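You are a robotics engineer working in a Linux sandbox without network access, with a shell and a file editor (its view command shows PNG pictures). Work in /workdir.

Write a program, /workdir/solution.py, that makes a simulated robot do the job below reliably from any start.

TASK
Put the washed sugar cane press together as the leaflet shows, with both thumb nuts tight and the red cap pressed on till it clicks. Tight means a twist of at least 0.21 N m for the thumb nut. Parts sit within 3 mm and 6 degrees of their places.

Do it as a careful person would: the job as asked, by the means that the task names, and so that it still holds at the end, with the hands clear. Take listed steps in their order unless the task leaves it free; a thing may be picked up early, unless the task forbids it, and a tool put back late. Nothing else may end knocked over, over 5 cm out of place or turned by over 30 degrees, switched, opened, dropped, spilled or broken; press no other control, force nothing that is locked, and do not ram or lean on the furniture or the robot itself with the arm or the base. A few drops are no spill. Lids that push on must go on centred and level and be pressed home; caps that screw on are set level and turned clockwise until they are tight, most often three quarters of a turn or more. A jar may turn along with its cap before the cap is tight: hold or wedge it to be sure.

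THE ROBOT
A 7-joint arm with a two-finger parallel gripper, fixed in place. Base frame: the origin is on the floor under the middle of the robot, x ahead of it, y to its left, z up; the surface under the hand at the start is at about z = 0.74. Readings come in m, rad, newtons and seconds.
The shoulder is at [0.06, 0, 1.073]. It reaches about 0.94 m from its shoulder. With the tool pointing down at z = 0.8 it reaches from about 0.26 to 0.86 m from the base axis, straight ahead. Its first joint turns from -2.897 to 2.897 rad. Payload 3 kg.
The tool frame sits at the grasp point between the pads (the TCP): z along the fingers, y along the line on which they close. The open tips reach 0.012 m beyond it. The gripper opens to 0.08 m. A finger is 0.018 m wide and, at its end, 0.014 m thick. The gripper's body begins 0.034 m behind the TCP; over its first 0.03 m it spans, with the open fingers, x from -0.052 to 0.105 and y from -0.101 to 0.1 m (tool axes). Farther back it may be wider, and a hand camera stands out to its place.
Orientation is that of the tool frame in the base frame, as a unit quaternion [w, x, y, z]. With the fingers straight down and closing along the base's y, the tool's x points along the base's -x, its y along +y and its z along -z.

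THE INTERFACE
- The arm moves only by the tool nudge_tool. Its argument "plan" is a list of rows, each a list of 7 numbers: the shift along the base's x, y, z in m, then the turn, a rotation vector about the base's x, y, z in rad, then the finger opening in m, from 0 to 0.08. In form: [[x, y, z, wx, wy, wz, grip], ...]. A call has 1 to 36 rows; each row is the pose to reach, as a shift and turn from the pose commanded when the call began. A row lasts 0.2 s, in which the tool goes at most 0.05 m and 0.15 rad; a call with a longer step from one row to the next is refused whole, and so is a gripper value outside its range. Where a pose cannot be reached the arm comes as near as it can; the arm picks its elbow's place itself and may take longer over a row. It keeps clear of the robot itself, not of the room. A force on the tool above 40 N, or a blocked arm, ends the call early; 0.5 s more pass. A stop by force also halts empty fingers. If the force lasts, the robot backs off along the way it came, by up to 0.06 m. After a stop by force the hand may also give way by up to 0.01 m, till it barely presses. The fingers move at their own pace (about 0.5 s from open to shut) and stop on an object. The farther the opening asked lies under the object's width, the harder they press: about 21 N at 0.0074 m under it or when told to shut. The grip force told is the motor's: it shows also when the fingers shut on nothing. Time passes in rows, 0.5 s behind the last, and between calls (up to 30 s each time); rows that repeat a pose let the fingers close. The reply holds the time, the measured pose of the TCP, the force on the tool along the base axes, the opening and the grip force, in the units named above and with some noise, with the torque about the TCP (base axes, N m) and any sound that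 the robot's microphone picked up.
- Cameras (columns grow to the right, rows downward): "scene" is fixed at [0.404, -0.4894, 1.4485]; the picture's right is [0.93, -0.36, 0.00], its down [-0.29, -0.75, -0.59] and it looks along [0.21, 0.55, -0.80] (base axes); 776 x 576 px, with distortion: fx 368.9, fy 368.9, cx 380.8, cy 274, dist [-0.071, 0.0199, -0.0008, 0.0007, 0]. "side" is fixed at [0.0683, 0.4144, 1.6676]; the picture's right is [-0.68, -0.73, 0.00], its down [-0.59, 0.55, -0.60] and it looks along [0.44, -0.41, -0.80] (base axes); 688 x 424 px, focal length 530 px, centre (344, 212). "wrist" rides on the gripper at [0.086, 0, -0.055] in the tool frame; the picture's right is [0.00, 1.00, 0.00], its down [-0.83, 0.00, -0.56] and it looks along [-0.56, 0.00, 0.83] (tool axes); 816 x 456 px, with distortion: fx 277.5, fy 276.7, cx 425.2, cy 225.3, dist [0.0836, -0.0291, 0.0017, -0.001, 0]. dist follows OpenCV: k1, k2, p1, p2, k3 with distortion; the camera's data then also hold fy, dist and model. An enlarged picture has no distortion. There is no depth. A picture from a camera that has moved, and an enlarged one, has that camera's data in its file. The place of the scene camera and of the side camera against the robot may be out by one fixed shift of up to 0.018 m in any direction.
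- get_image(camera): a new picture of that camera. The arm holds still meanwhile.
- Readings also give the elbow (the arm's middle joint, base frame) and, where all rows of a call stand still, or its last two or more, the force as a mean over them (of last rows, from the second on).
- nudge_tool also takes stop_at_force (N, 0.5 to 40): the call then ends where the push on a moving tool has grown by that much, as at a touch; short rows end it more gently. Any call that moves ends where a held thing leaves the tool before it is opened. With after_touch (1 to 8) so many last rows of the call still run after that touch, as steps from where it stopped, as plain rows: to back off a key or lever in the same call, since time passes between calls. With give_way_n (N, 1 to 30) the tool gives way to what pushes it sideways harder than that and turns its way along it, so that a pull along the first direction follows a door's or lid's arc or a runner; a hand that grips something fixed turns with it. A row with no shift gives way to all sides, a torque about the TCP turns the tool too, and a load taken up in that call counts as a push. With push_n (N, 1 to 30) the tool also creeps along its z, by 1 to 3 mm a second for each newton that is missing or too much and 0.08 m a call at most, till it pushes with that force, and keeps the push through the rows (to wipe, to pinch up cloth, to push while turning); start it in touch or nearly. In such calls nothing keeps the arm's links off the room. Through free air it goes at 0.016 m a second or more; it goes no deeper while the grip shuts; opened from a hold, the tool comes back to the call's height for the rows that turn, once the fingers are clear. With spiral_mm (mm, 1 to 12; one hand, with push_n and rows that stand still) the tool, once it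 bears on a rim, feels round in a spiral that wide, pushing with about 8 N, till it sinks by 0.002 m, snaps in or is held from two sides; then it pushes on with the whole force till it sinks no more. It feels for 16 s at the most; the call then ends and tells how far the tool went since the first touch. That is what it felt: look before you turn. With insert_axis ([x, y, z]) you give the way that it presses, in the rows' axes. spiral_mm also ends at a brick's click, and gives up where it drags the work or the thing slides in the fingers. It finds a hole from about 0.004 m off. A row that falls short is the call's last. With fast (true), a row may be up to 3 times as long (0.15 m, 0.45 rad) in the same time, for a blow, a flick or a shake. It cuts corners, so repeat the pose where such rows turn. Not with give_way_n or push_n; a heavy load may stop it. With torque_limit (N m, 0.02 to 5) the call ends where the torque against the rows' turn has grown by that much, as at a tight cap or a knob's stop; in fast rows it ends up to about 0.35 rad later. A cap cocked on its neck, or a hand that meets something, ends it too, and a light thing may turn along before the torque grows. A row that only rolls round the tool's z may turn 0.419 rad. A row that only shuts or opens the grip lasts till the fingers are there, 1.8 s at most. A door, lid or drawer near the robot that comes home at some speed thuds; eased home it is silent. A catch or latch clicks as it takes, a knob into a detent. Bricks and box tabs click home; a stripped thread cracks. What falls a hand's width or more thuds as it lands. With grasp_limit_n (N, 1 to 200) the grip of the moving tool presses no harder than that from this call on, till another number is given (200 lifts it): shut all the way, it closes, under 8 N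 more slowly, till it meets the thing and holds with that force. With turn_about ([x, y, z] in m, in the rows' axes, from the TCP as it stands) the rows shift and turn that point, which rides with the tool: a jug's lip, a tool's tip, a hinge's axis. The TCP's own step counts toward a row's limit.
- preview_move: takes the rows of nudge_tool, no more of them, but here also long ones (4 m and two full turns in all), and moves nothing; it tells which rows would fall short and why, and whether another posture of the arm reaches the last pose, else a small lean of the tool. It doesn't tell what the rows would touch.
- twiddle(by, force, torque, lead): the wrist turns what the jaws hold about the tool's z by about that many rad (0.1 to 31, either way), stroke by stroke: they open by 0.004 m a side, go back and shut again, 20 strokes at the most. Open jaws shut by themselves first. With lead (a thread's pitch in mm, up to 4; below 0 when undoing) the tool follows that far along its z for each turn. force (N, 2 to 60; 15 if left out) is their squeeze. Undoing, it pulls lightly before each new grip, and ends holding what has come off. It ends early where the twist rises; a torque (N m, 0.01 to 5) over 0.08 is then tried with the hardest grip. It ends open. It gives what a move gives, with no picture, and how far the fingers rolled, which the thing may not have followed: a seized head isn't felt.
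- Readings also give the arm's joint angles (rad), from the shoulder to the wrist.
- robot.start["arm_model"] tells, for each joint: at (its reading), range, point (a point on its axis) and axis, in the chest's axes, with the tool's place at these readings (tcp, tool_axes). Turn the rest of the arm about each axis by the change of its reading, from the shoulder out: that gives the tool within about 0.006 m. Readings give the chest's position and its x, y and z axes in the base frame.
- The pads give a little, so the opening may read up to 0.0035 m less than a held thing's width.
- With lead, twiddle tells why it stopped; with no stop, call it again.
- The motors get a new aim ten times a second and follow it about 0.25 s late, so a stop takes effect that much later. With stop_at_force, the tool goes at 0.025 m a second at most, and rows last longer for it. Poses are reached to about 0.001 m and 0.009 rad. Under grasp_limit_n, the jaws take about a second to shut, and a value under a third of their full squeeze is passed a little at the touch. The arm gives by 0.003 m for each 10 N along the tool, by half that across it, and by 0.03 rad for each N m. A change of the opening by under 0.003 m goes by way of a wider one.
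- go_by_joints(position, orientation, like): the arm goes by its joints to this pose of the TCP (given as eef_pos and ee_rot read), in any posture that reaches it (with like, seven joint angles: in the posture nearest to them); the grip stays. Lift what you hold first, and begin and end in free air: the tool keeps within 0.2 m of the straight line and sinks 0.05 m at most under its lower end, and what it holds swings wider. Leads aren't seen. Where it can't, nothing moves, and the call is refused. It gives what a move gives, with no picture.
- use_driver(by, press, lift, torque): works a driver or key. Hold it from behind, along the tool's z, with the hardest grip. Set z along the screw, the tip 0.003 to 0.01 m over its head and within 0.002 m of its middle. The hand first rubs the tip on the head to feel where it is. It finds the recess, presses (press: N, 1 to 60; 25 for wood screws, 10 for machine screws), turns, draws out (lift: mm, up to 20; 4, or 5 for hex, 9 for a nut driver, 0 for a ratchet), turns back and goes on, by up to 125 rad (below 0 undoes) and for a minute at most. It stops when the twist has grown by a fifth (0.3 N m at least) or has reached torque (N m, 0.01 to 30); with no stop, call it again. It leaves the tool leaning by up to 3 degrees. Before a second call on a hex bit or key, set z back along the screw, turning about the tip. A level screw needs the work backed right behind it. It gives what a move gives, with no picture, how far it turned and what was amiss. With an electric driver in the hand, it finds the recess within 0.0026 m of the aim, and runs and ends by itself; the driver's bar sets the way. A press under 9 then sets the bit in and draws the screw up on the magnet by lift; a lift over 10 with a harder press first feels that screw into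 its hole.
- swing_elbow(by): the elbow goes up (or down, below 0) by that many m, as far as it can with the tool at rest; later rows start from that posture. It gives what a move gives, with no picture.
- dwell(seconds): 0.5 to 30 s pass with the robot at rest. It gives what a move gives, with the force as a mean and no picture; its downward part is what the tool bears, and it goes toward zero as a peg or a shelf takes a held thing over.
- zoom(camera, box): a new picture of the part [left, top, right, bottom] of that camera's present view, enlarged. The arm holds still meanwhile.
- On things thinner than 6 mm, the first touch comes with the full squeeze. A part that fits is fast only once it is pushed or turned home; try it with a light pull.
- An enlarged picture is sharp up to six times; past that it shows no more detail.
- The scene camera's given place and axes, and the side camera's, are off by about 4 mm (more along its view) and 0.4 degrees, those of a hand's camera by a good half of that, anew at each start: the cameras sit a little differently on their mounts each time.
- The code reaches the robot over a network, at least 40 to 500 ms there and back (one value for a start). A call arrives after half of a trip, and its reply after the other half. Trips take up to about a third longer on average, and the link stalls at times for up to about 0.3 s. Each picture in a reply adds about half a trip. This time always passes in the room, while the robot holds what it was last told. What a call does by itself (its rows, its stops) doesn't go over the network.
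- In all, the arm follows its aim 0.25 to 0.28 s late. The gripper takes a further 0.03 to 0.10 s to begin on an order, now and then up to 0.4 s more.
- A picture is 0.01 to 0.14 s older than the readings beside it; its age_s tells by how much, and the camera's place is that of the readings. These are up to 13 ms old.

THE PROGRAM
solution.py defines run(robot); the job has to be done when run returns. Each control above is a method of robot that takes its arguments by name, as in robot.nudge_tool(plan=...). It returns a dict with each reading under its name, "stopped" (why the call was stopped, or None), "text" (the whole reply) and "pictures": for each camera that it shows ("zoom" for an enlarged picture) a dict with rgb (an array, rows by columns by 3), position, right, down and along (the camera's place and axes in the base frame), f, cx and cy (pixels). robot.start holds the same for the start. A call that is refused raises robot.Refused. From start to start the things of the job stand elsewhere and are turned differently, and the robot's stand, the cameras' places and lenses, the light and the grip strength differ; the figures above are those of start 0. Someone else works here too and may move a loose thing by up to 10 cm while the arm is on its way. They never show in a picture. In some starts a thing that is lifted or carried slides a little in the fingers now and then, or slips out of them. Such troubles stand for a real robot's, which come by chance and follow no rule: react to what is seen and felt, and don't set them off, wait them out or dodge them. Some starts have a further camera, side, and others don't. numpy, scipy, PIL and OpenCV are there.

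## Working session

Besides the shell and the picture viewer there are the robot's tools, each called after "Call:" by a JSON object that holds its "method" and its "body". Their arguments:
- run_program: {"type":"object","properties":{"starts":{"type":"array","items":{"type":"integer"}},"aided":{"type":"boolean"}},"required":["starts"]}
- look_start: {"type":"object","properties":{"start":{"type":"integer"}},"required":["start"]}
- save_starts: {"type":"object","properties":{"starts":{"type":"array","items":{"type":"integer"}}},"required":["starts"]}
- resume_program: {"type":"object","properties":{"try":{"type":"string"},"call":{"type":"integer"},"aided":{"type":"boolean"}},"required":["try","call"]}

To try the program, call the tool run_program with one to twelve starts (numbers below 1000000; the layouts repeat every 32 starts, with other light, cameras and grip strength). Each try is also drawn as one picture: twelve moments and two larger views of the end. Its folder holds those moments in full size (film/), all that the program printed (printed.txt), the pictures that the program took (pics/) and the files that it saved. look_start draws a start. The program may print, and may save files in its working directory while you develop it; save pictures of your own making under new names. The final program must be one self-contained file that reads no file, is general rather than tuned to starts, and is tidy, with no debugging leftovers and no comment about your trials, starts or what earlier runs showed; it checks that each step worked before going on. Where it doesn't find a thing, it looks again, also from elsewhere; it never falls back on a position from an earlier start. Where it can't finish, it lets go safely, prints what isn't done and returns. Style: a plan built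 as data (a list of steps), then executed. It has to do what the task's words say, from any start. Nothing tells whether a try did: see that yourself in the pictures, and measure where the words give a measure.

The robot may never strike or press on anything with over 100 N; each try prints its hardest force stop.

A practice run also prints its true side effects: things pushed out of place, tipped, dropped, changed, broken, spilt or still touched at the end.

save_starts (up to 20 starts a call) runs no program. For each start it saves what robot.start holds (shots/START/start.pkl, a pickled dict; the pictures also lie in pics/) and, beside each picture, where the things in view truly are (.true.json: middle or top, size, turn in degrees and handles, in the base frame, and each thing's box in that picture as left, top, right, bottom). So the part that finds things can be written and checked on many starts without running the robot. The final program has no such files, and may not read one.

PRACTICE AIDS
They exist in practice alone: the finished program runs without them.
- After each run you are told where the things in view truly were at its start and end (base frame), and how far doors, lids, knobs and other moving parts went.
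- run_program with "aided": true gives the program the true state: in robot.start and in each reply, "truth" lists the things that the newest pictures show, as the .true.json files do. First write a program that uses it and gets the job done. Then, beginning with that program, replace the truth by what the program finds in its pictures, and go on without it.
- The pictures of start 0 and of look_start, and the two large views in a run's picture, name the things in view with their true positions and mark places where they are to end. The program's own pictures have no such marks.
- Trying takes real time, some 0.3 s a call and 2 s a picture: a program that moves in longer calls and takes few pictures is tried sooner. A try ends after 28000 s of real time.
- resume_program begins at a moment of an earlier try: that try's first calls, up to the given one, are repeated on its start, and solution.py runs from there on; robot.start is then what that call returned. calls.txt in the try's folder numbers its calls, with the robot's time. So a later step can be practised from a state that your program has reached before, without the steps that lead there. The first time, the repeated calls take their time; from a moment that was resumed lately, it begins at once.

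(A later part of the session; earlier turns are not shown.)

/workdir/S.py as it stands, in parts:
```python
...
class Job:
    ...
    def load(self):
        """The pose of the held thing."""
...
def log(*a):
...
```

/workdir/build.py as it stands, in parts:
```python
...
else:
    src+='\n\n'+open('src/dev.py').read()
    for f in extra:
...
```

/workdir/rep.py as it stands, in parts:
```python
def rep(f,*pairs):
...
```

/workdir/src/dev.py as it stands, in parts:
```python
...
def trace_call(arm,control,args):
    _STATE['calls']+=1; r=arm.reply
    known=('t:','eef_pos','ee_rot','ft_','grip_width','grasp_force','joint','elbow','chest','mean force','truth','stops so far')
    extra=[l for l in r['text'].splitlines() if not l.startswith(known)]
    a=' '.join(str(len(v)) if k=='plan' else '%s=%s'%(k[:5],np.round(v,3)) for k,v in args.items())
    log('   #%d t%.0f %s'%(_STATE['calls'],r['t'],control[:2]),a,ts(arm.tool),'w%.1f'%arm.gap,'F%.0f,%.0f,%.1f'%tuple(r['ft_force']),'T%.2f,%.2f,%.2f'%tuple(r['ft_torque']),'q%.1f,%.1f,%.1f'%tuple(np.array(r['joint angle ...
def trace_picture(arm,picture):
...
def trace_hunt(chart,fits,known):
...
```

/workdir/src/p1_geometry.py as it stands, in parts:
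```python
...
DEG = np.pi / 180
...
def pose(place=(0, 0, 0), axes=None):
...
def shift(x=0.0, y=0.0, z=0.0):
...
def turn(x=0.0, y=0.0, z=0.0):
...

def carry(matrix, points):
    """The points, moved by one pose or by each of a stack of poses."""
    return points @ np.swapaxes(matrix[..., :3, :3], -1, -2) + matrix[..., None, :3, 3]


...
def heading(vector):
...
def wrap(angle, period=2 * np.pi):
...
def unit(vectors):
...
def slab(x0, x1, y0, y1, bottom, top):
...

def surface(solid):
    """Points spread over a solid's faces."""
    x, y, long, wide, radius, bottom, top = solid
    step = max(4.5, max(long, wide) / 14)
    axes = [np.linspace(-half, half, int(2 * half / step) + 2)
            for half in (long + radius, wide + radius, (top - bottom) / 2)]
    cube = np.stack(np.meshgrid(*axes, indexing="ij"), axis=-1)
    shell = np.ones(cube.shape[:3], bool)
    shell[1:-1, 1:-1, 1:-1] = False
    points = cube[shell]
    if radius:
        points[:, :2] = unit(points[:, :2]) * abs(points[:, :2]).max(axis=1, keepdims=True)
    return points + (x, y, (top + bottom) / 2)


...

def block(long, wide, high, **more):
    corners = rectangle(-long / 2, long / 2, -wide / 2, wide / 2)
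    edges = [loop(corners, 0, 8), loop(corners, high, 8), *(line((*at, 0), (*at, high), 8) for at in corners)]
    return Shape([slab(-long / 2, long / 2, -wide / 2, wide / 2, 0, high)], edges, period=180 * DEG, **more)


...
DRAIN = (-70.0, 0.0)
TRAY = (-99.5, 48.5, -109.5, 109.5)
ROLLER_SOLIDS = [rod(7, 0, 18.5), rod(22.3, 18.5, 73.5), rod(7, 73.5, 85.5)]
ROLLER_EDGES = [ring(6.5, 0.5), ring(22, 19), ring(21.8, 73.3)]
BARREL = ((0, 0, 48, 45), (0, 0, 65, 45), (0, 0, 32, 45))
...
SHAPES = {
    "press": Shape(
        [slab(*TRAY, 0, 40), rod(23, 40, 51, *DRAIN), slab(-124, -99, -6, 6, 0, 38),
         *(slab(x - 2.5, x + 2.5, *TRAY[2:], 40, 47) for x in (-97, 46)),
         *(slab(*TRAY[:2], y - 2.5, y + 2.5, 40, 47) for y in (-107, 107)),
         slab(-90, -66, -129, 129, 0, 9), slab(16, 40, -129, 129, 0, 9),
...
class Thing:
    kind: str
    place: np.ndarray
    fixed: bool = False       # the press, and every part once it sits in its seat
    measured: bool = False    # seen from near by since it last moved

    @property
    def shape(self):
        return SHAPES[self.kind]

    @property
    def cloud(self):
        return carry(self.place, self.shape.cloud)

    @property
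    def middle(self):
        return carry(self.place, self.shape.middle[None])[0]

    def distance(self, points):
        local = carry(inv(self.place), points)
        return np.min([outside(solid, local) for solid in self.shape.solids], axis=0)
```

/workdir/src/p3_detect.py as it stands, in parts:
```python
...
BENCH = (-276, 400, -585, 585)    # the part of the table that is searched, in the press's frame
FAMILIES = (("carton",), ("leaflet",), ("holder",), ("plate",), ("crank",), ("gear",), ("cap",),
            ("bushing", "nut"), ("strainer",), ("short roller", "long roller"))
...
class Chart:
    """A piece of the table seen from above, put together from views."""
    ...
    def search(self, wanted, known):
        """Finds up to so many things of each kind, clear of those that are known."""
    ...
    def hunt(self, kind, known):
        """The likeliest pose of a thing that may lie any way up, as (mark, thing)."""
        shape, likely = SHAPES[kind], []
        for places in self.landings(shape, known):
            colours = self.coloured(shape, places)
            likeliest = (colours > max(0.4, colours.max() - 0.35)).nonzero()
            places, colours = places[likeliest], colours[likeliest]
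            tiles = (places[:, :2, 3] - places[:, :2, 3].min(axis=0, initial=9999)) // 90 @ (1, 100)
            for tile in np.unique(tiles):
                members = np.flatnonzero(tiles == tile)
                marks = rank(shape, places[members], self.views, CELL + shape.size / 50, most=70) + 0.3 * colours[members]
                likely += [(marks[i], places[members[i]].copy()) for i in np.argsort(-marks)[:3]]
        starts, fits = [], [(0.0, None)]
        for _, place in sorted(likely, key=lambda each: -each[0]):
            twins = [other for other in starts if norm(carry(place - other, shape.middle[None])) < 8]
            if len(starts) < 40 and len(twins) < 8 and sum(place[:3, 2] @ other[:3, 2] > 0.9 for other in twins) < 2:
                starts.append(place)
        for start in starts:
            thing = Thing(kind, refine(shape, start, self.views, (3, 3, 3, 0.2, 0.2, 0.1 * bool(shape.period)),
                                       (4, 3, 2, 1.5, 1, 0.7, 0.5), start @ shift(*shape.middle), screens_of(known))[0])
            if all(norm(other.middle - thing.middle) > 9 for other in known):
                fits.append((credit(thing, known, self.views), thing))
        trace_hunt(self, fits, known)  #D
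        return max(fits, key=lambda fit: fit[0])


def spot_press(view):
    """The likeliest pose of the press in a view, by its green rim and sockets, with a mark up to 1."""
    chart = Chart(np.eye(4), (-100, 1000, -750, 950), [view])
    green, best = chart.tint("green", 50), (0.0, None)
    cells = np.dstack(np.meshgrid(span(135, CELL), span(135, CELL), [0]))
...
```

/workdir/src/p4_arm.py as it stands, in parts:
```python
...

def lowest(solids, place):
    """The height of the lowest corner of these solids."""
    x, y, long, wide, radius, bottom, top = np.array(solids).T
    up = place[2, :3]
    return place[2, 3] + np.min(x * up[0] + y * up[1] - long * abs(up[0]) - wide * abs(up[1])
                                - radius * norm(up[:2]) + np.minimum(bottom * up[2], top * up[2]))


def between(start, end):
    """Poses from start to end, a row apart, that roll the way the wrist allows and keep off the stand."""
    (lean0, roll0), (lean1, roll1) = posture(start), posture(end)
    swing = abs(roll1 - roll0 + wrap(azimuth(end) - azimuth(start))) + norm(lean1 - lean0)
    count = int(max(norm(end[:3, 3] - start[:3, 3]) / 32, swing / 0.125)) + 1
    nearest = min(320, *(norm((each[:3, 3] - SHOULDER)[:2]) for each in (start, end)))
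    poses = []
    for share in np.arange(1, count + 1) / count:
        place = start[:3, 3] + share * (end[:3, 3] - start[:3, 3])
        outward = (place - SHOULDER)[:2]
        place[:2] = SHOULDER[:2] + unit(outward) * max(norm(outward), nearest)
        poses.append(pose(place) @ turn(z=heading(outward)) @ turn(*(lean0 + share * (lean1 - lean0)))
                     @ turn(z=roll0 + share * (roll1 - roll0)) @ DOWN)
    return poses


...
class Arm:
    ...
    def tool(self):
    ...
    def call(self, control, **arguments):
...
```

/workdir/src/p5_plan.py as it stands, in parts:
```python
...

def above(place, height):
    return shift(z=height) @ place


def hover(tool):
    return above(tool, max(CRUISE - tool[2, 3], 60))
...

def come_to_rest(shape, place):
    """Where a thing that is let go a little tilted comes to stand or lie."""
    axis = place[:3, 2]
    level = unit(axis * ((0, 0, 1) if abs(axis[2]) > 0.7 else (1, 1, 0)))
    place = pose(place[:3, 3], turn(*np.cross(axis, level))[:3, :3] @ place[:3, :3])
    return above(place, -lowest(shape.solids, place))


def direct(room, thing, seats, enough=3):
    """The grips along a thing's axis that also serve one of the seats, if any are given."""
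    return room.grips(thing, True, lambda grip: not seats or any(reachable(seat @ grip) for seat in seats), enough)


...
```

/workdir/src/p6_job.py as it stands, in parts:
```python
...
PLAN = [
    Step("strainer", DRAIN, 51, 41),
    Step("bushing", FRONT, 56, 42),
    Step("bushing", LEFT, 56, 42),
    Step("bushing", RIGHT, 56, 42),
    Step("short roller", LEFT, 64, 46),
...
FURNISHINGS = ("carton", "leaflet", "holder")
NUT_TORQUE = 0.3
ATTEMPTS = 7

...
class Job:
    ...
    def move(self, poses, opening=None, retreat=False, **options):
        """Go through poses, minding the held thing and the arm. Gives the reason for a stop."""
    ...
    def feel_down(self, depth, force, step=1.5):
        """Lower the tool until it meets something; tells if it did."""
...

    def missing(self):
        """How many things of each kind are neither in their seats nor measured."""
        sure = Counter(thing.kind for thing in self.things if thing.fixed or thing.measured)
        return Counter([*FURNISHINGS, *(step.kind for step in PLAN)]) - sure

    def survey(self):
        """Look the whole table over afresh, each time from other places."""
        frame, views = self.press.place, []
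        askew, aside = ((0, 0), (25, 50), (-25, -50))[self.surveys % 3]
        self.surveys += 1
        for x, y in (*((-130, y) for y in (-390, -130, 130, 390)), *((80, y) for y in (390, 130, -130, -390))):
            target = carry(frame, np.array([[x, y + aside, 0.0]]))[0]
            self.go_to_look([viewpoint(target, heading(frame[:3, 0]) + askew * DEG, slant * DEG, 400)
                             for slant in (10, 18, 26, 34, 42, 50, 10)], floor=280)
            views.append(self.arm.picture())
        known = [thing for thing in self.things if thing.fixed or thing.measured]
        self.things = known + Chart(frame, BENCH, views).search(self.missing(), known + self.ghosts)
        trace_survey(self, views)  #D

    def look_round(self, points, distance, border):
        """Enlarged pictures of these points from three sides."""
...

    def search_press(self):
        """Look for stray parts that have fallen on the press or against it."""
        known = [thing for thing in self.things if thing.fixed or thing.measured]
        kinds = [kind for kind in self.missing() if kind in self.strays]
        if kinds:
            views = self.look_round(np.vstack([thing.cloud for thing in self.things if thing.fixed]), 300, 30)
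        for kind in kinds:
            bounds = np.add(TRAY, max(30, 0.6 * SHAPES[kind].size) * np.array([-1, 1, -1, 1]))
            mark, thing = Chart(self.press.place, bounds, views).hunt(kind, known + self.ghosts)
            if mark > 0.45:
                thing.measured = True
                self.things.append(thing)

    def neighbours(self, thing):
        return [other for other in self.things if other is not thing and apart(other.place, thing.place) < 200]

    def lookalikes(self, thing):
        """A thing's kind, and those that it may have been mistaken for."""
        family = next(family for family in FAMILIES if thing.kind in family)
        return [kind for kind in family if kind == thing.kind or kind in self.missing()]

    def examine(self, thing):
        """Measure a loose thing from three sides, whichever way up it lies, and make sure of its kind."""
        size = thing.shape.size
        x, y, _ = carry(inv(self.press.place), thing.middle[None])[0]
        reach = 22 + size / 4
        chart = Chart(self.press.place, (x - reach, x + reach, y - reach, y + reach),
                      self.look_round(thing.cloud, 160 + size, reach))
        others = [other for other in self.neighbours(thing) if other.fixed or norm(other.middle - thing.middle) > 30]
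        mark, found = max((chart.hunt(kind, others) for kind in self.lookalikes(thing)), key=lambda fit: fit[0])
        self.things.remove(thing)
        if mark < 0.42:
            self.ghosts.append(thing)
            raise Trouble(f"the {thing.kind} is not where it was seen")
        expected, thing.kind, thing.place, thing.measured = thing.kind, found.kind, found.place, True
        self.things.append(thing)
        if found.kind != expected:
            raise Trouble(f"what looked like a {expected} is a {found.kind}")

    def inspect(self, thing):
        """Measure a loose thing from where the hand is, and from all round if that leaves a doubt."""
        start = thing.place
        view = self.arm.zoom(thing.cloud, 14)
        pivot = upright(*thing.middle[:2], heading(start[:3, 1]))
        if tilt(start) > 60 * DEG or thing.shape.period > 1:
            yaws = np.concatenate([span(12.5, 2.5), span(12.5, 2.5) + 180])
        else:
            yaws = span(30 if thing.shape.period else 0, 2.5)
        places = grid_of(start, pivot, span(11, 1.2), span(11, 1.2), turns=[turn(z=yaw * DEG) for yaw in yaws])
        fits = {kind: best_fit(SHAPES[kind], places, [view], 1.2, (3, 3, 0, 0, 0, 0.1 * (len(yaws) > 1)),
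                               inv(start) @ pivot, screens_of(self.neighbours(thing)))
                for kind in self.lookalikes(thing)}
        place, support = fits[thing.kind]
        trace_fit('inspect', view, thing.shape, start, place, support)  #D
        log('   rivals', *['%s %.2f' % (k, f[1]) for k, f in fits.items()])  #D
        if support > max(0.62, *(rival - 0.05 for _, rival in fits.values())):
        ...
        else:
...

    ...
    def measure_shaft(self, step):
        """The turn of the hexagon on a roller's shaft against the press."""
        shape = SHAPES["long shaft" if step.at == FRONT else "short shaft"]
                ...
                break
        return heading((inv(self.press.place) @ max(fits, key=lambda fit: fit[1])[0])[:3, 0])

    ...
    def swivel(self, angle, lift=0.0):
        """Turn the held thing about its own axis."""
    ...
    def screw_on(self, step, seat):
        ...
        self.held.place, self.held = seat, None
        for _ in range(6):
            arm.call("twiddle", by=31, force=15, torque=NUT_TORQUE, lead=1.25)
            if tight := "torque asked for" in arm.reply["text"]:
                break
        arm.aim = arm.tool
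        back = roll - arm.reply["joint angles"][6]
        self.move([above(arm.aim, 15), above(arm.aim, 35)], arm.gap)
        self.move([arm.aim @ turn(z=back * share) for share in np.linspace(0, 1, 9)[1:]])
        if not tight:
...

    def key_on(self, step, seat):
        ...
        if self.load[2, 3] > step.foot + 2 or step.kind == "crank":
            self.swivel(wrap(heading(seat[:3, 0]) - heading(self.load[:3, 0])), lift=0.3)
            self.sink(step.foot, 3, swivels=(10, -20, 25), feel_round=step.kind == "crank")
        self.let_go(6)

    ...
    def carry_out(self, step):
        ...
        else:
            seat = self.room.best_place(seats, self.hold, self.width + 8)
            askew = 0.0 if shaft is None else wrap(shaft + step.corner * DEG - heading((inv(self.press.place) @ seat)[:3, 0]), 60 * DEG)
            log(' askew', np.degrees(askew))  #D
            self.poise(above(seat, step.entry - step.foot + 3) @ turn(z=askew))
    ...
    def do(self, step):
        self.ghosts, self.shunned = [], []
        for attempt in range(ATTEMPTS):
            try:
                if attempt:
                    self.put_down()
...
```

```bash
cd /workdir && export OMP_NUM_THREADS=1 OPENBLAS_NUM_THREADS=1; (timeout 570 python3 t10.py 0 1 2 3 5 7 9 10 11 12 14 15 > tmp/a.txt 2>&1 &  (timeout 570 python3 t17.py tray nut,cap,gear,short_roller,long_roller 0 16 > tmp/b.txt 2>&1); wait); cut -c1-420 tmp/a.txt; cat tmp/b.txt
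```

```text
0 t8 short roller r806 tilt90>90 lean-21,-21>12,27 z32 c5 t1; short roller r696 tilt90>0 lean-18,-35>-3,-49 z99 c4 t0
1 t5 bushing tight 8.3 off 0 open 5
2 t9 
3 t6 plate tight 5.7 off 30 open 18
5 t6 plate tight 6.5 off 0 open 5
7 t10 
9 t9 nut r868 tilt0>0 lean4,-29>-8,-28 z19 c10 t1
10 t6 short roller r581 tilt90>90 lean0,0>0,0 z32 c2 t2; short roller r526 tilt90>0 lean1,-39>1,-49 z99 c4 t0
11 t14 short roller r541 tilt90>0 lean-23,39>6,-44 z54 c14 t1; SHOVE 139 plate r635 tilt0>0 lean4,29>-2,29 z19 c22 t8; plate r657 tilt0>0 lean23,9>15,-19 z17 c8 t1
12 t10 long roller r758 tilt90>90 lean-3,-9>4,-9 z48 c2 t1; long roller r406 tilt90>0 lean-14,37>11,48 z102 c5 t1; nut r646 tilt0>0 lean4,24>18,16 z19 c8 t2
14 t6 
15 t5 short roller r740 tilt90>90 lean0,0>0,0 z32 c2 t1; short roller r548 tilt90>0 lean-26,29>7,-49 z99 c4 t0
nut 9/16 t5 0:(25,9,(90)) 5:(17,3,(90)) 6:(-47,-27,(90)) 8:(-43,-83,(0)) 9:(-28,-91,(90)) 13:(24,65,(90)) 14:(-45,43,(90))
cap 6/16 t7 0:(25,9,(90)) 5:(17,3,(90)) 6:(-47,-27,(180)) 7:(-53,78,(90)) 8:(-43,-83,(90)) 9:(-28,-91,(180)) 12:(-46,-57,(180)) 13:(24,65,(90)) 14:(-45,43,(0)) 15:(-41,-56,(90))
gear 6/16 t2 1:(-59,53,(0)) 2:(-54,66,(0)) 4:(-46,-58,(0)) 7:(-34,-55,(0)) 8:(-61,-51,(0)) 9:(-50,-65,(0)) 12:(-46,-57,(0)) 13:(-55,66,(0)) 14:(-46,60,(0)) 15:(-41,-56,(0))
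short roller 16/16 t2
long roller 15/16 t3 8:(-34,49,(90))
```

```bash
cd /workdir && for d in runs/015_* runs/017_start33 runs/017_start40; do sed -n '/STEP 13/,/STEP 14/p' $d/log.txt | grep "fit.*\(check\|hold\|inspect\)\|askew" | head -5 | sed -E 's/ +fit[0-9]+//; s/d \[[^]]*\] //; s/\(.*//' | tr '\n' ' ' | cut -c1-200; echo $d; done; sed -n '/STEP 13/,/STEP 14/p' runs/017_start33/log.txt | grep -v skew | tail -14 | cut -c1-150
```

```text
 inspect 0.77 rot [0.0, 0.0, -0.4]   askew -3.03  hold 0.93 rot [0.0, 0.8, -0.6]   check 0.83 rot [-0.1, -1.2, -2.2]  
runs/015_start0
 inspect 0.80 rot [0.0, 0.0, 0.1]   askew -6.4  hold 0.93 rot [0.1, -0.7, -0.7]   check 0.92 rot [1.2, -1.6, -2.9]  
runs/015_start1
 inspect 0.73 rot [0.0, 0.0, -0.7]   askew -29.68  hold 0.96 rot [0.0, -0.1, 0.2]   check 0.84 rot [0.8, -0.4, -0.0]  
runs/015_start10
runs/015_start11
 inspect 0.82 rot [0.0, 0.0, 1.6]   hold 0.84 rot [-0.1, 7.9, -0.4]   inspect 0.73 rot [0.0, 0.0, -0.4]   askew -6.82  hold 0.97 rot [0.0, 0.1, -0.6]  
runs/015_start12
 inspect 0.71 rot [0.0, 0.0, 0.3]   askew -9.43  hold 0.88 rot [-0.0, -0.6, 0.7]   check 0.81 rot [1.6, -1.5, -3.3]  
runs/015_start14
 inspect 0.73 rot [0.0, 0.0, 0.1]   askew -2.2  hold 0.91 rot [0.0, 0.3, 1.1]   check 0.83 rot [1.4, -2.3, -0.1]  
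runs/015_start15
 inspect 0.68 rot [0.0, 0.0, 0.3]   hold 0.94 rot [0.0, -1.7, 0.2]   inspect 0.80 rot [0.0, 0.0, 0.4]   askew -23.46  hold 0.91 rot [0.0, -0.3, 0.5]  
runs/015_start2
 inspect 0.70 rot [0.0, 0.0, -0.4]   askew 29.42  hold 0.92 rot [0.0, 0.6, -0.5]   check 0.83 rot [-0.2, 0.4, 0.4]  
runs/015_start3
 inspect 0.75 rot [0.0, 0.0, -0.7]   askew 25.13  hold 0.93 rot [0.0, -0.2, -0.1]   check 0.87 rot [0.3, -0.0, -0.6]  
runs/015_start5
 inspect 0.78 rot [0.0, 0.0, 1.1]   askew 25.06  hold 0.88 rot [0.0, -0.5, 0.4]   check 0.93 rot [0.6, 0.6, 1.8]  
runs/015_start7
 inspect 0.80 rot [0.0, 0.0, -0.1]   askew 24.27  hold 0.92 rot [0.0, -1.4, 0.9]   check 0.92 rot [-0.6, 0.3, -0.8]  
runs/015_start9
 inspect 0.86 rot [0.0, 0.0, -0.2]   askew -21.29  hold 0.96 rot [0.0, -0.9, -0.6]   check 0.93 rot [0.4, 0.2, 0.1]  
runs/017_start33
 inspect 0.87 rot [0.0, 0.0, 0.5]   hold 1.00 rot [-0.3, -8.9, 1.8]   inspect 0.76 rot [0.0, -0.0, 0.3]   askew -4.69  hold 0.86 rot [0.1, -1.3, 1.3]  
runs/017_start40
   #435 t1242 nu 2 (467.6 370.9 187.6 roll 181.4 lean -0.0,0.0) w27.4 F0,-1,0.3 T0.03,-0.06,0.01 q0.3,0.4,-3.1 
   #436 t1243 nu 2 (469.0 370.4 187.6 roll 181.5 lean -0.0,0.0) w27.4 F-0,1,-1.1 T0.06,-0.04,0.01 q0.4,0.4,-3.1 
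   #437 t1244 nu 2 (468.9 370.4 187.6 roll 181.5 lean -0.0,0.0) w27.4 F-0,1,-0.7 T0.06,-0.04,0.00 q0.4,0.4,-3.1 
   #438 t1245 nu 2 (468.2 372.0 188.3 roll 181.3 lean -0.0,0.0) w27.4 F-0,-0,-0.8 T0.05,-0.03,0.02 q0.4,0.4,-3.1 
   #439 t1249 nu 15 stop_=8 (468.3 371.5 165.5 roll 181.4 lean -0.0,0.0) w27.4 F-0,-0,-0.5 T0.02,0.00,0.01 q0.4,0.4,-3.1 
 height 151.3 151.3
   #440 t1251 nu 9 (468.9 370.6 165.9 roll 202.6 lean 0.1,-0.0) w27.4 F-1,-3,1.7 T0.01,-0.02,-0.04 q0.3,0.4,-3.4 
   #441 t1253 nu 6 stop_=8 (468.9 370.5 165.7 roll 202.7 lean 0.2,-0.2) w27.4 F-0,-2,0.8 T0.01,-0.02,-0.05 q0.3,0.4,-3.4 stopped in row 5: force
   #442 t1263 nu 3 push_=10 spira=3.5 (468.6 371.0 161.2 roll 204.1 lean -0.0,0.0) w27.4 F0,-2,0.5 T0.06,0.00,-0.02 q0.3,0.4,-3.4 the tool went since 
 height 147.0 147
   #443 t1264 nu 2 (468.8 372.1 161.1 roll 204.0 lean -0.0,0.0) w35.4 F-0,-0,-0.2 T-0.01,-0.01,0.00 q0.3,0.4,-3.4 
   #444 t1266 nu 3 (468.5 371.1 195.2 roll 204.1 lean 0.1,-0.0) w35.4 F-0,0,-0.5 T-0.01,-0.03,-0.01 q0.3,0.5,-3.5 
  fit50 check 0.93 d [0.32, 1.34, 0.54] rot [0.4, 0.2, 0.1] 
STEP 14 cap (-16.1, 0.0) after call 445 real 1607
```

```bash
cd /workdir && ls shots/1 shots/1/pics; python3 - <<'E'
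import json,glob
f=sorted(glob.glob('shots/1/pics/*scene*.true.json'))[0]
d=json.load(open(f))
d=d if isinstance(d,list) else d
print(type(d), (list(d.keys()) if isinstance(d,dict) else len(d)))
L=d if isinstance(d,list) else [v for v in d.values() if isinstance(v,list)][0]
for t in L:
    if 'crank' in str(t) or 'plate' in str(t): print(t)
E
grep -h "^calib" runs/017_start33/log.txt runs/017_start40/log.txt | cut -c1-200; for s in 1 3 5 7 9; do sed -n '/STEP 13/,/STEP 14/p' runs/015_start$s/log.txt | grep inspect | head -1; python3 - <<E
import json,glob
for f in sorted(glob.glob('shots/$s/pics/*scene*.true.json'))[:1]:
    d=json.load(open(f)); L=d if isinstance(d,list) else [v for v in d.values() if isinstance(v,list)][0]
    print([ (t.get('middle'),t.get('turn'),t.get('yaw')) for t in L if 'crank' in t['name']])
E
done
```

```text
shots/1:
pics
start.pkl

shots/1/pics:
000_scene.json
000_scene.png
000_scene.true.json
000_side.json
000_side.png
000_side.true.json
000_wrist.json
000_wrist.png
000_wrist.true.json
<class 'dict'> ['time_s', 'things']
{'name': 'top plate', 'centre': [0.103, 0.461, 0.746], 'size': [0.21, 0.058, 0.012], 'yaw': 138.0, 'tilt': 0, 'foot_top_z': [0.74, 0.752], 'box': [473, 371, 585, 465]}
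{'name': 'crank', 'centre': [0.225, 0.53, 0.771], 'size': [0.122, 0.028, 0.062], 'yaw': 122.0, 'tilt': 0, 'foot_top_z': [0.74, 0.802], 'box': [449, 427, 510, 489]}
{'name': 'crank cap', 'centre': [0.479, 0.094, 0.748], 'size': [0.024, 0.024, 0.016], 'yaw': -33.0, 'tilt': 0, 'foot_top_z': [0.74, 0.756], 'box': [337, 274, 346, 284]}
calib [1.0, 0.99, 0.91, 0.96, 0.92, 0.93] (480.7 383.2 0.0 yaw 45.3 tilt 0.0) 0.92 [1.23, -0.91, 3.28] [6.31, 3.88, -0.22]
calib [0.87, 0.86, 0.84, 0.7, 0.83, 0.88] (659.2 -119.8 0.0 yaw -0.1 tilt 0.0) 0.83 [-0.47, 0.96, 1.01] [0.1, 4.03, 1.88]
  fit50 inspect 0.80 d [0.44, 0.3, 0.0] rot [0.0, 0.0, 0.1] (250.8 490.5 0.0 yaw 122.4 tilt 0.0)
[(None, None, 122.0), (None, None, -33.0)]
  fit54 inspect 0.70 d [1.32, -0.51, 0.0] rot [0.0, 0.0, -0.4] (209.9 504.6 0.0 yaw -45.4 tilt 0.0)
[(None, None, -45.0), (None, None, -107.0)]
  fit53 inspect 0.75 d [-0.15, -0.61, 0.0] rot [0.0, 0.0, -0.7] (546.4 246.3 0.0 yaw -77.4 tilt 0.0)
[(None, None, -77.0), (None, None, -71.0)]
  fit46 inspect 0.78 d [-0.1, -0.2, 0.0] rot [0.0, 0.0, 1.1] (28.4 652.7 0.0 yaw -144.1 tilt 0.0)
[(None, None, -144.0), (None, None, -112.0)]
  fit53 inspect 0.80 d [0.2, 1.08, 0.0] rot [0.0, 0.0, -0.1] (531.3 242.7 0.0 yaw 128.2 tilt 0.0)
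[(None, None, 128.0), (None, None, -48.0)]
```

```bash
cd /workdir && python3 sheet.py tmp/s.png 2 600 runs/017_start43/trouble3_wrist.jpg runs/017_start43/trouble3_scene.jpg
```

```text
(no output)
```

View /workdir/tmp/s.png

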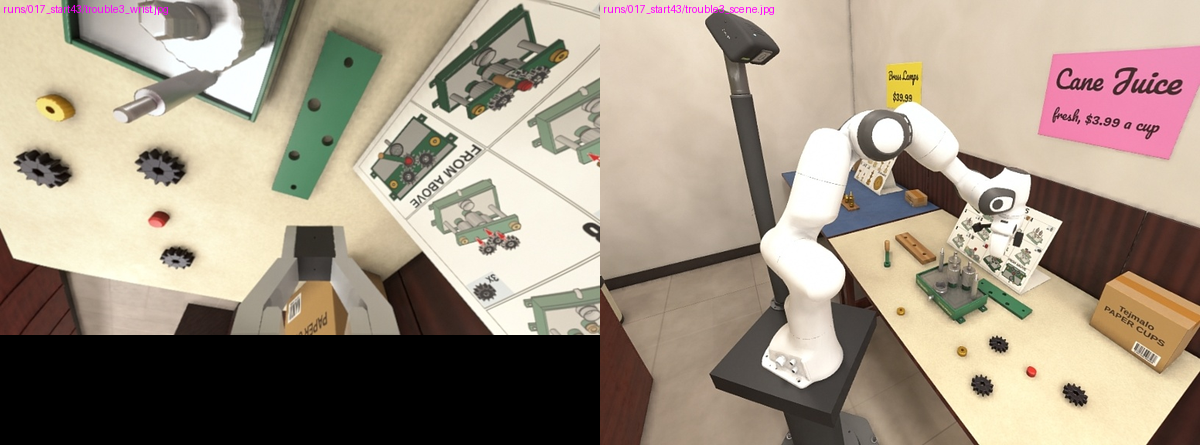

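```bash
cd /workdir && python3 sheet.py tmp/s.png 2 600 runs/017_start43/trouble4_wrist.jpg runs/017_start43/trouble4_scene.jpg
```

```text
(no output)
```

View /workdir/tmp/s.png

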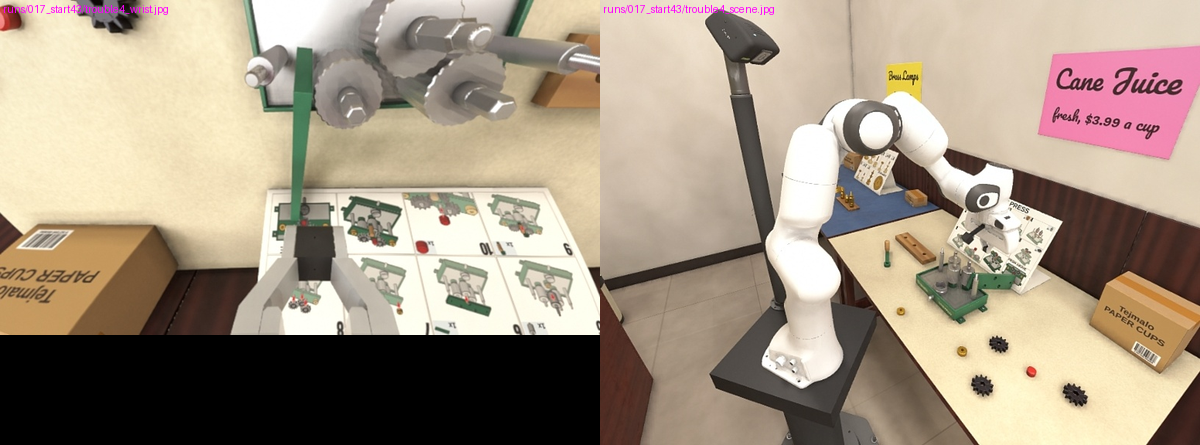

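```bash
cd /workdir && python3 - <<'E'
from rep import rep
# come_to_rest moves to geometry-level use in hunt
s=open('src/p5_plan.py').read()
a=s.index('def come_to_rest'); b=s.index('def direct(')
open('src/p5_plan.py','w').write(s[:a]+s[b:])
s=open('src/p4_arm.py').read()
a=s.index('def lowest'); b=s.index('def between')
low=s[a:b]; open('src/p4_arm.py','w').write(s[:a]+s[b:])
rep('src/p1_geometry.py','def surface(solid):',low+'def surface(solid):',
'''def block(long''','''def come_to_rest(shape, place, floor=0.0):
    """Where a thing that is a little tilted comes to stand or lie."""
    axis, middle = place[:3, 2], place @ shift(*shape.middle)
    level = unit(axis * ((0, 0, 1) if abs(axis[2]) > 0.7 else (1, 1, 0)))
    place = pose(middle[:3, 3], turn(*np.cross(axis, level))[:3, :3] @ place[:3, :3]) @ shift(*-shape.middle)
    return above(place, floor - lowest(shape.solids, place))


def block(long''',
'''def carry(matrix, points):''','''def above(place, height):
    return shift(z=height) @ place


def carry(matrix, points):''',
"TRAY = (-99.5, 48.5, -109.5, 109.5)\n","TRAY = (-99.5, 48.5, -109.5, 109.5)\nFLOOR = 40.0\n",
"[slab(*TRAY, 0, 40),","[slab(*TRAY, 0, FLOOR),")
rep('src/p5_plan.py','''def above(place, height):
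    return shift(z=height) @ place


''','')
rep('src/p3_detect.py','''        trace_hunt(self, fits, known)  #D
        return max(fits, key=lambda fit: fit[0])
''','''        trace_hunt(self, fits, known)  #D
        mark, thing = max(fits, key=lambda fit: fit[0])
        for floor in (0, FLOOR) if thing else ():
            rest = come_to_rest(shape, thing.place, floor)
            if norm(carry(rest - thing.place, shape.cloud), axis=1).max() < 3:
                thing.place = rest
        return mark, thing
''')
s=open('src/p6_job.py').read()
a=s.index('    def search_press'); b=s.index('    def neighbours')
s=s[:a]+'''    def search_press(self):
        """Look for stray parts that have fallen on the press or against it."""
        strays = [kind for kind in self.missing() if kind in self.strays]
        if strays:
            views = self.look_round(np.vstack([thing.cloud for thing in self.things if thing.fixed]), 300, 30)
        for stray in strays:
            bounds = np.add(TRAY, max(30, 0.6 * SHAPES[stray].size) * np.array([-1, 1, -1, 1]))
            chart = Chart(self.press.place, bounds, views)
            while stray in self.missing():
                mark, thing = max((chart.hunt(kind, self.known + self.ghosts) for kind in self.lookalikes(stray)),
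                                  key=lambda fit: fit[0])
                if mark < 0.45:
                    break
                thing.measured = True
                self.things.append(thing)

'''+s[b:]
open('src/p6_job.py','w').write(s)
rep('src/p6_job.py',
'''    def missing(self):
        """How many things of each kind are neither in their seats nor measured."""
        sure = Counter(thing.kind for thing in self.things if thing.fixed or thing.measured)
        return Counter([*FURNISHINGS, *(step.kind for step in PLAN)]) - sure
''','''    @property
    def known(self):
        return [thing for thing in self.things if thing.fixed or thing.measured]

    def missing(self):
        """How many things of each kind are neither in their seats nor measured."""
        return Counter([*FURNISHINGS, *(step.kind for step in PLAN)]) - Counter(thing.kind for thing in self.known)
''',
'''        known = [thing for thing in self.things if thing.fixed or thing.measured]
        self.things = known + Chart(frame, BENCH, views).search(self.missing(), known + self.ghosts)
''','''        self.things = self.known + Chart(frame, BENCH, views).search(self.missing(), self.known + self.ghosts)
''',
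'''    def lookalikes(self, thing):
        """A thing's kind, and those that it may have been mistaken for."""
        family = next(family for family in FAMILIES if thing.kind in family)
        return [kind for kind in family if kind == thing.kind or kind in self.missing()]
''','''    def lookalikes(self, kind):
        """A kind, and those that may be mistaken for it."""
        family = next(family for family in FAMILIES if kind in family)
        return [other for other in family if other == kind or other in self.missing()]
''',
"for kind in self.lookalikes(thing)), key","for kind in self.lookalikes(thing.kind)), key",
"for kind in self.lookalikes(thing)}","for kind in self.lookalikes(thing.kind)}",
"NUT_TORQUE = 0.3\n","NUT_TORQUES = (0.28, 0.28, 0.28, 0.28, 0.25, 0.25, 0.23)    # N m, lower where the fingers slip on the nut\n",
'''        for _ in range(6):
            arm.call("twiddle", by=31, force=15, torque=NUT_TORQUE, lead=1.25)
            if tight := "torque asked for" in arm.reply["text"]:
                break
        arm.aim = arm.tool
''','''        for spell, torque in enumerate(NUT_TORQUES):
            arm.call("twiddle", by=31, force=15, torque=torque, lead=1.25)
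            arm.aim, arm.opening = arm.tool, arm.gap
            if tight := "torque asked for" in arm.reply["text"]:
                break
            if spell > 1 and arm.tool[2, 3] > step.foot + 17:
                self.feel_down(arm.tool[2, 3] - step.foot - 15, 5)
''',
"        self.move([above(arm.aim, 15), above(arm.aim, 35)], arm.gap)\n","        self.move([above(arm.aim, 15), above(arm.aim, 35)])\n",
'''            self.swivel(wrap(heading(seat[:3, 0]) - heading(self.load[:3, 0])), lift=0.3)
''','''            for play in (3.5, -3.5, 0):
                self.swivel(wrap(heading(seat[:3, 0]) + play * DEG - heading(self.load[:3, 0])), lift=0.1)
''',
'''            askew = 0.0 if shaft is None else wrap(shaft + step.corner * DEG - heading((inv(self.press.place) @ seat)[:3, 0]), 60 * DEG)
''','''            askew = 0.0 if shaft is None else wrap(shaft + step.corner * DEG - heading(seat[:3, 0]), 60 * DEG)
''',
'''        """The turn of the hexagon on a roller's shaft against the press."""''','''        """The heading of a corner of the hexagon on a roller's shaft."""''',
"        return heading((inv(self.press.place) @ max(fits, key=lambda fit: fit[1])[0])[:3, 0])","        return heading(max(fits, key=lambda fit: fit[1])[0][:3, 0])",
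'''        self.ghosts, self.shunned = [], []
''','''        self.ghosts, self.shunned = [], []
        for thing in self.things:
            thing.measured = False
''')
rep('src/dev.py',"'w%.1f'%arm.gap,","'w%.1f'%arm.gap+(' G%.0f'%r['grasp_force'] if r['grasp_force']>3 else ''),")
E
export OMP_NUM_THREADS=1 OPENBLAS_NUM_THREADS=1; python3 build.py lib && python3 -c "import S" && sed -n '/^def run/,$p' src/p6_job.py | head -5; timeout 500 python3 t17.py table short_roller,crank,gear,plate 0 10
```

```text
def run(robot):
    job, steps = Job(robot), list(PLAN)
    resume(job)  #D
    try:
        job.find_press()
short roller 10/10 t2
crank 9/10 t1 6:(126,69,(1))
gear 10/10 t0
plate 9/10 t0 1:(113,-98,(0))
```

```bash
cd /workdir && python3 build.py dev && cat > summ.py <<'E'
import sys,glob,re
for d in sorted(glob.glob(f'runs/{sys.argv[1]}_start*'),key=lambda d:int(d.split('start')[1])):
    L=open(d+'/log.txt').read().splitlines(); step=''; o=[]
    for l in L:
        if l.startswith('STEP'): step=l.split()[1]
        if l.startswith('TROUBLE'): o.append('[%s]%s'%(step,l[8:].replace('the ','')))
        if l.startswith('DROP '): o.append('DROP'+l.split('[')[1][:-1].replace(' ',''))
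        m=re.search(r'passed its limit at (\d+)',l)
        if m: o.append('[%s]STOP%s'%(step,m.group(1)))
        if 'leant on' in l: o.append('[%s]LEANT'%step)
    G=[int(x) for l in L for x in re.findall(r' G(\d+) ',l)]
    tw=''.join('T' if 'asked for' in l else '.' for l in L if ' tw ' in l)
    ck=[float(l.split()[2]) for l in L if re.match(r' +fit\d+ check',l)]
    print(d.split('start')[1],'L%d'%(int(d.split('start')[1])%32),'last',step,'G%s'%(sorted(G)[len(G)//2] if G else '-'),tw,'minchk %.2f'%min(ck or [0]),'moves',sum(l.startswith(' grip') and not l.endswith('False') for l in L)//2,'|','; '.join(o),'|',open(d+'/printed.txt').read().strip().splitlines()[-1][:60])
E
```

```text
(no output)
```

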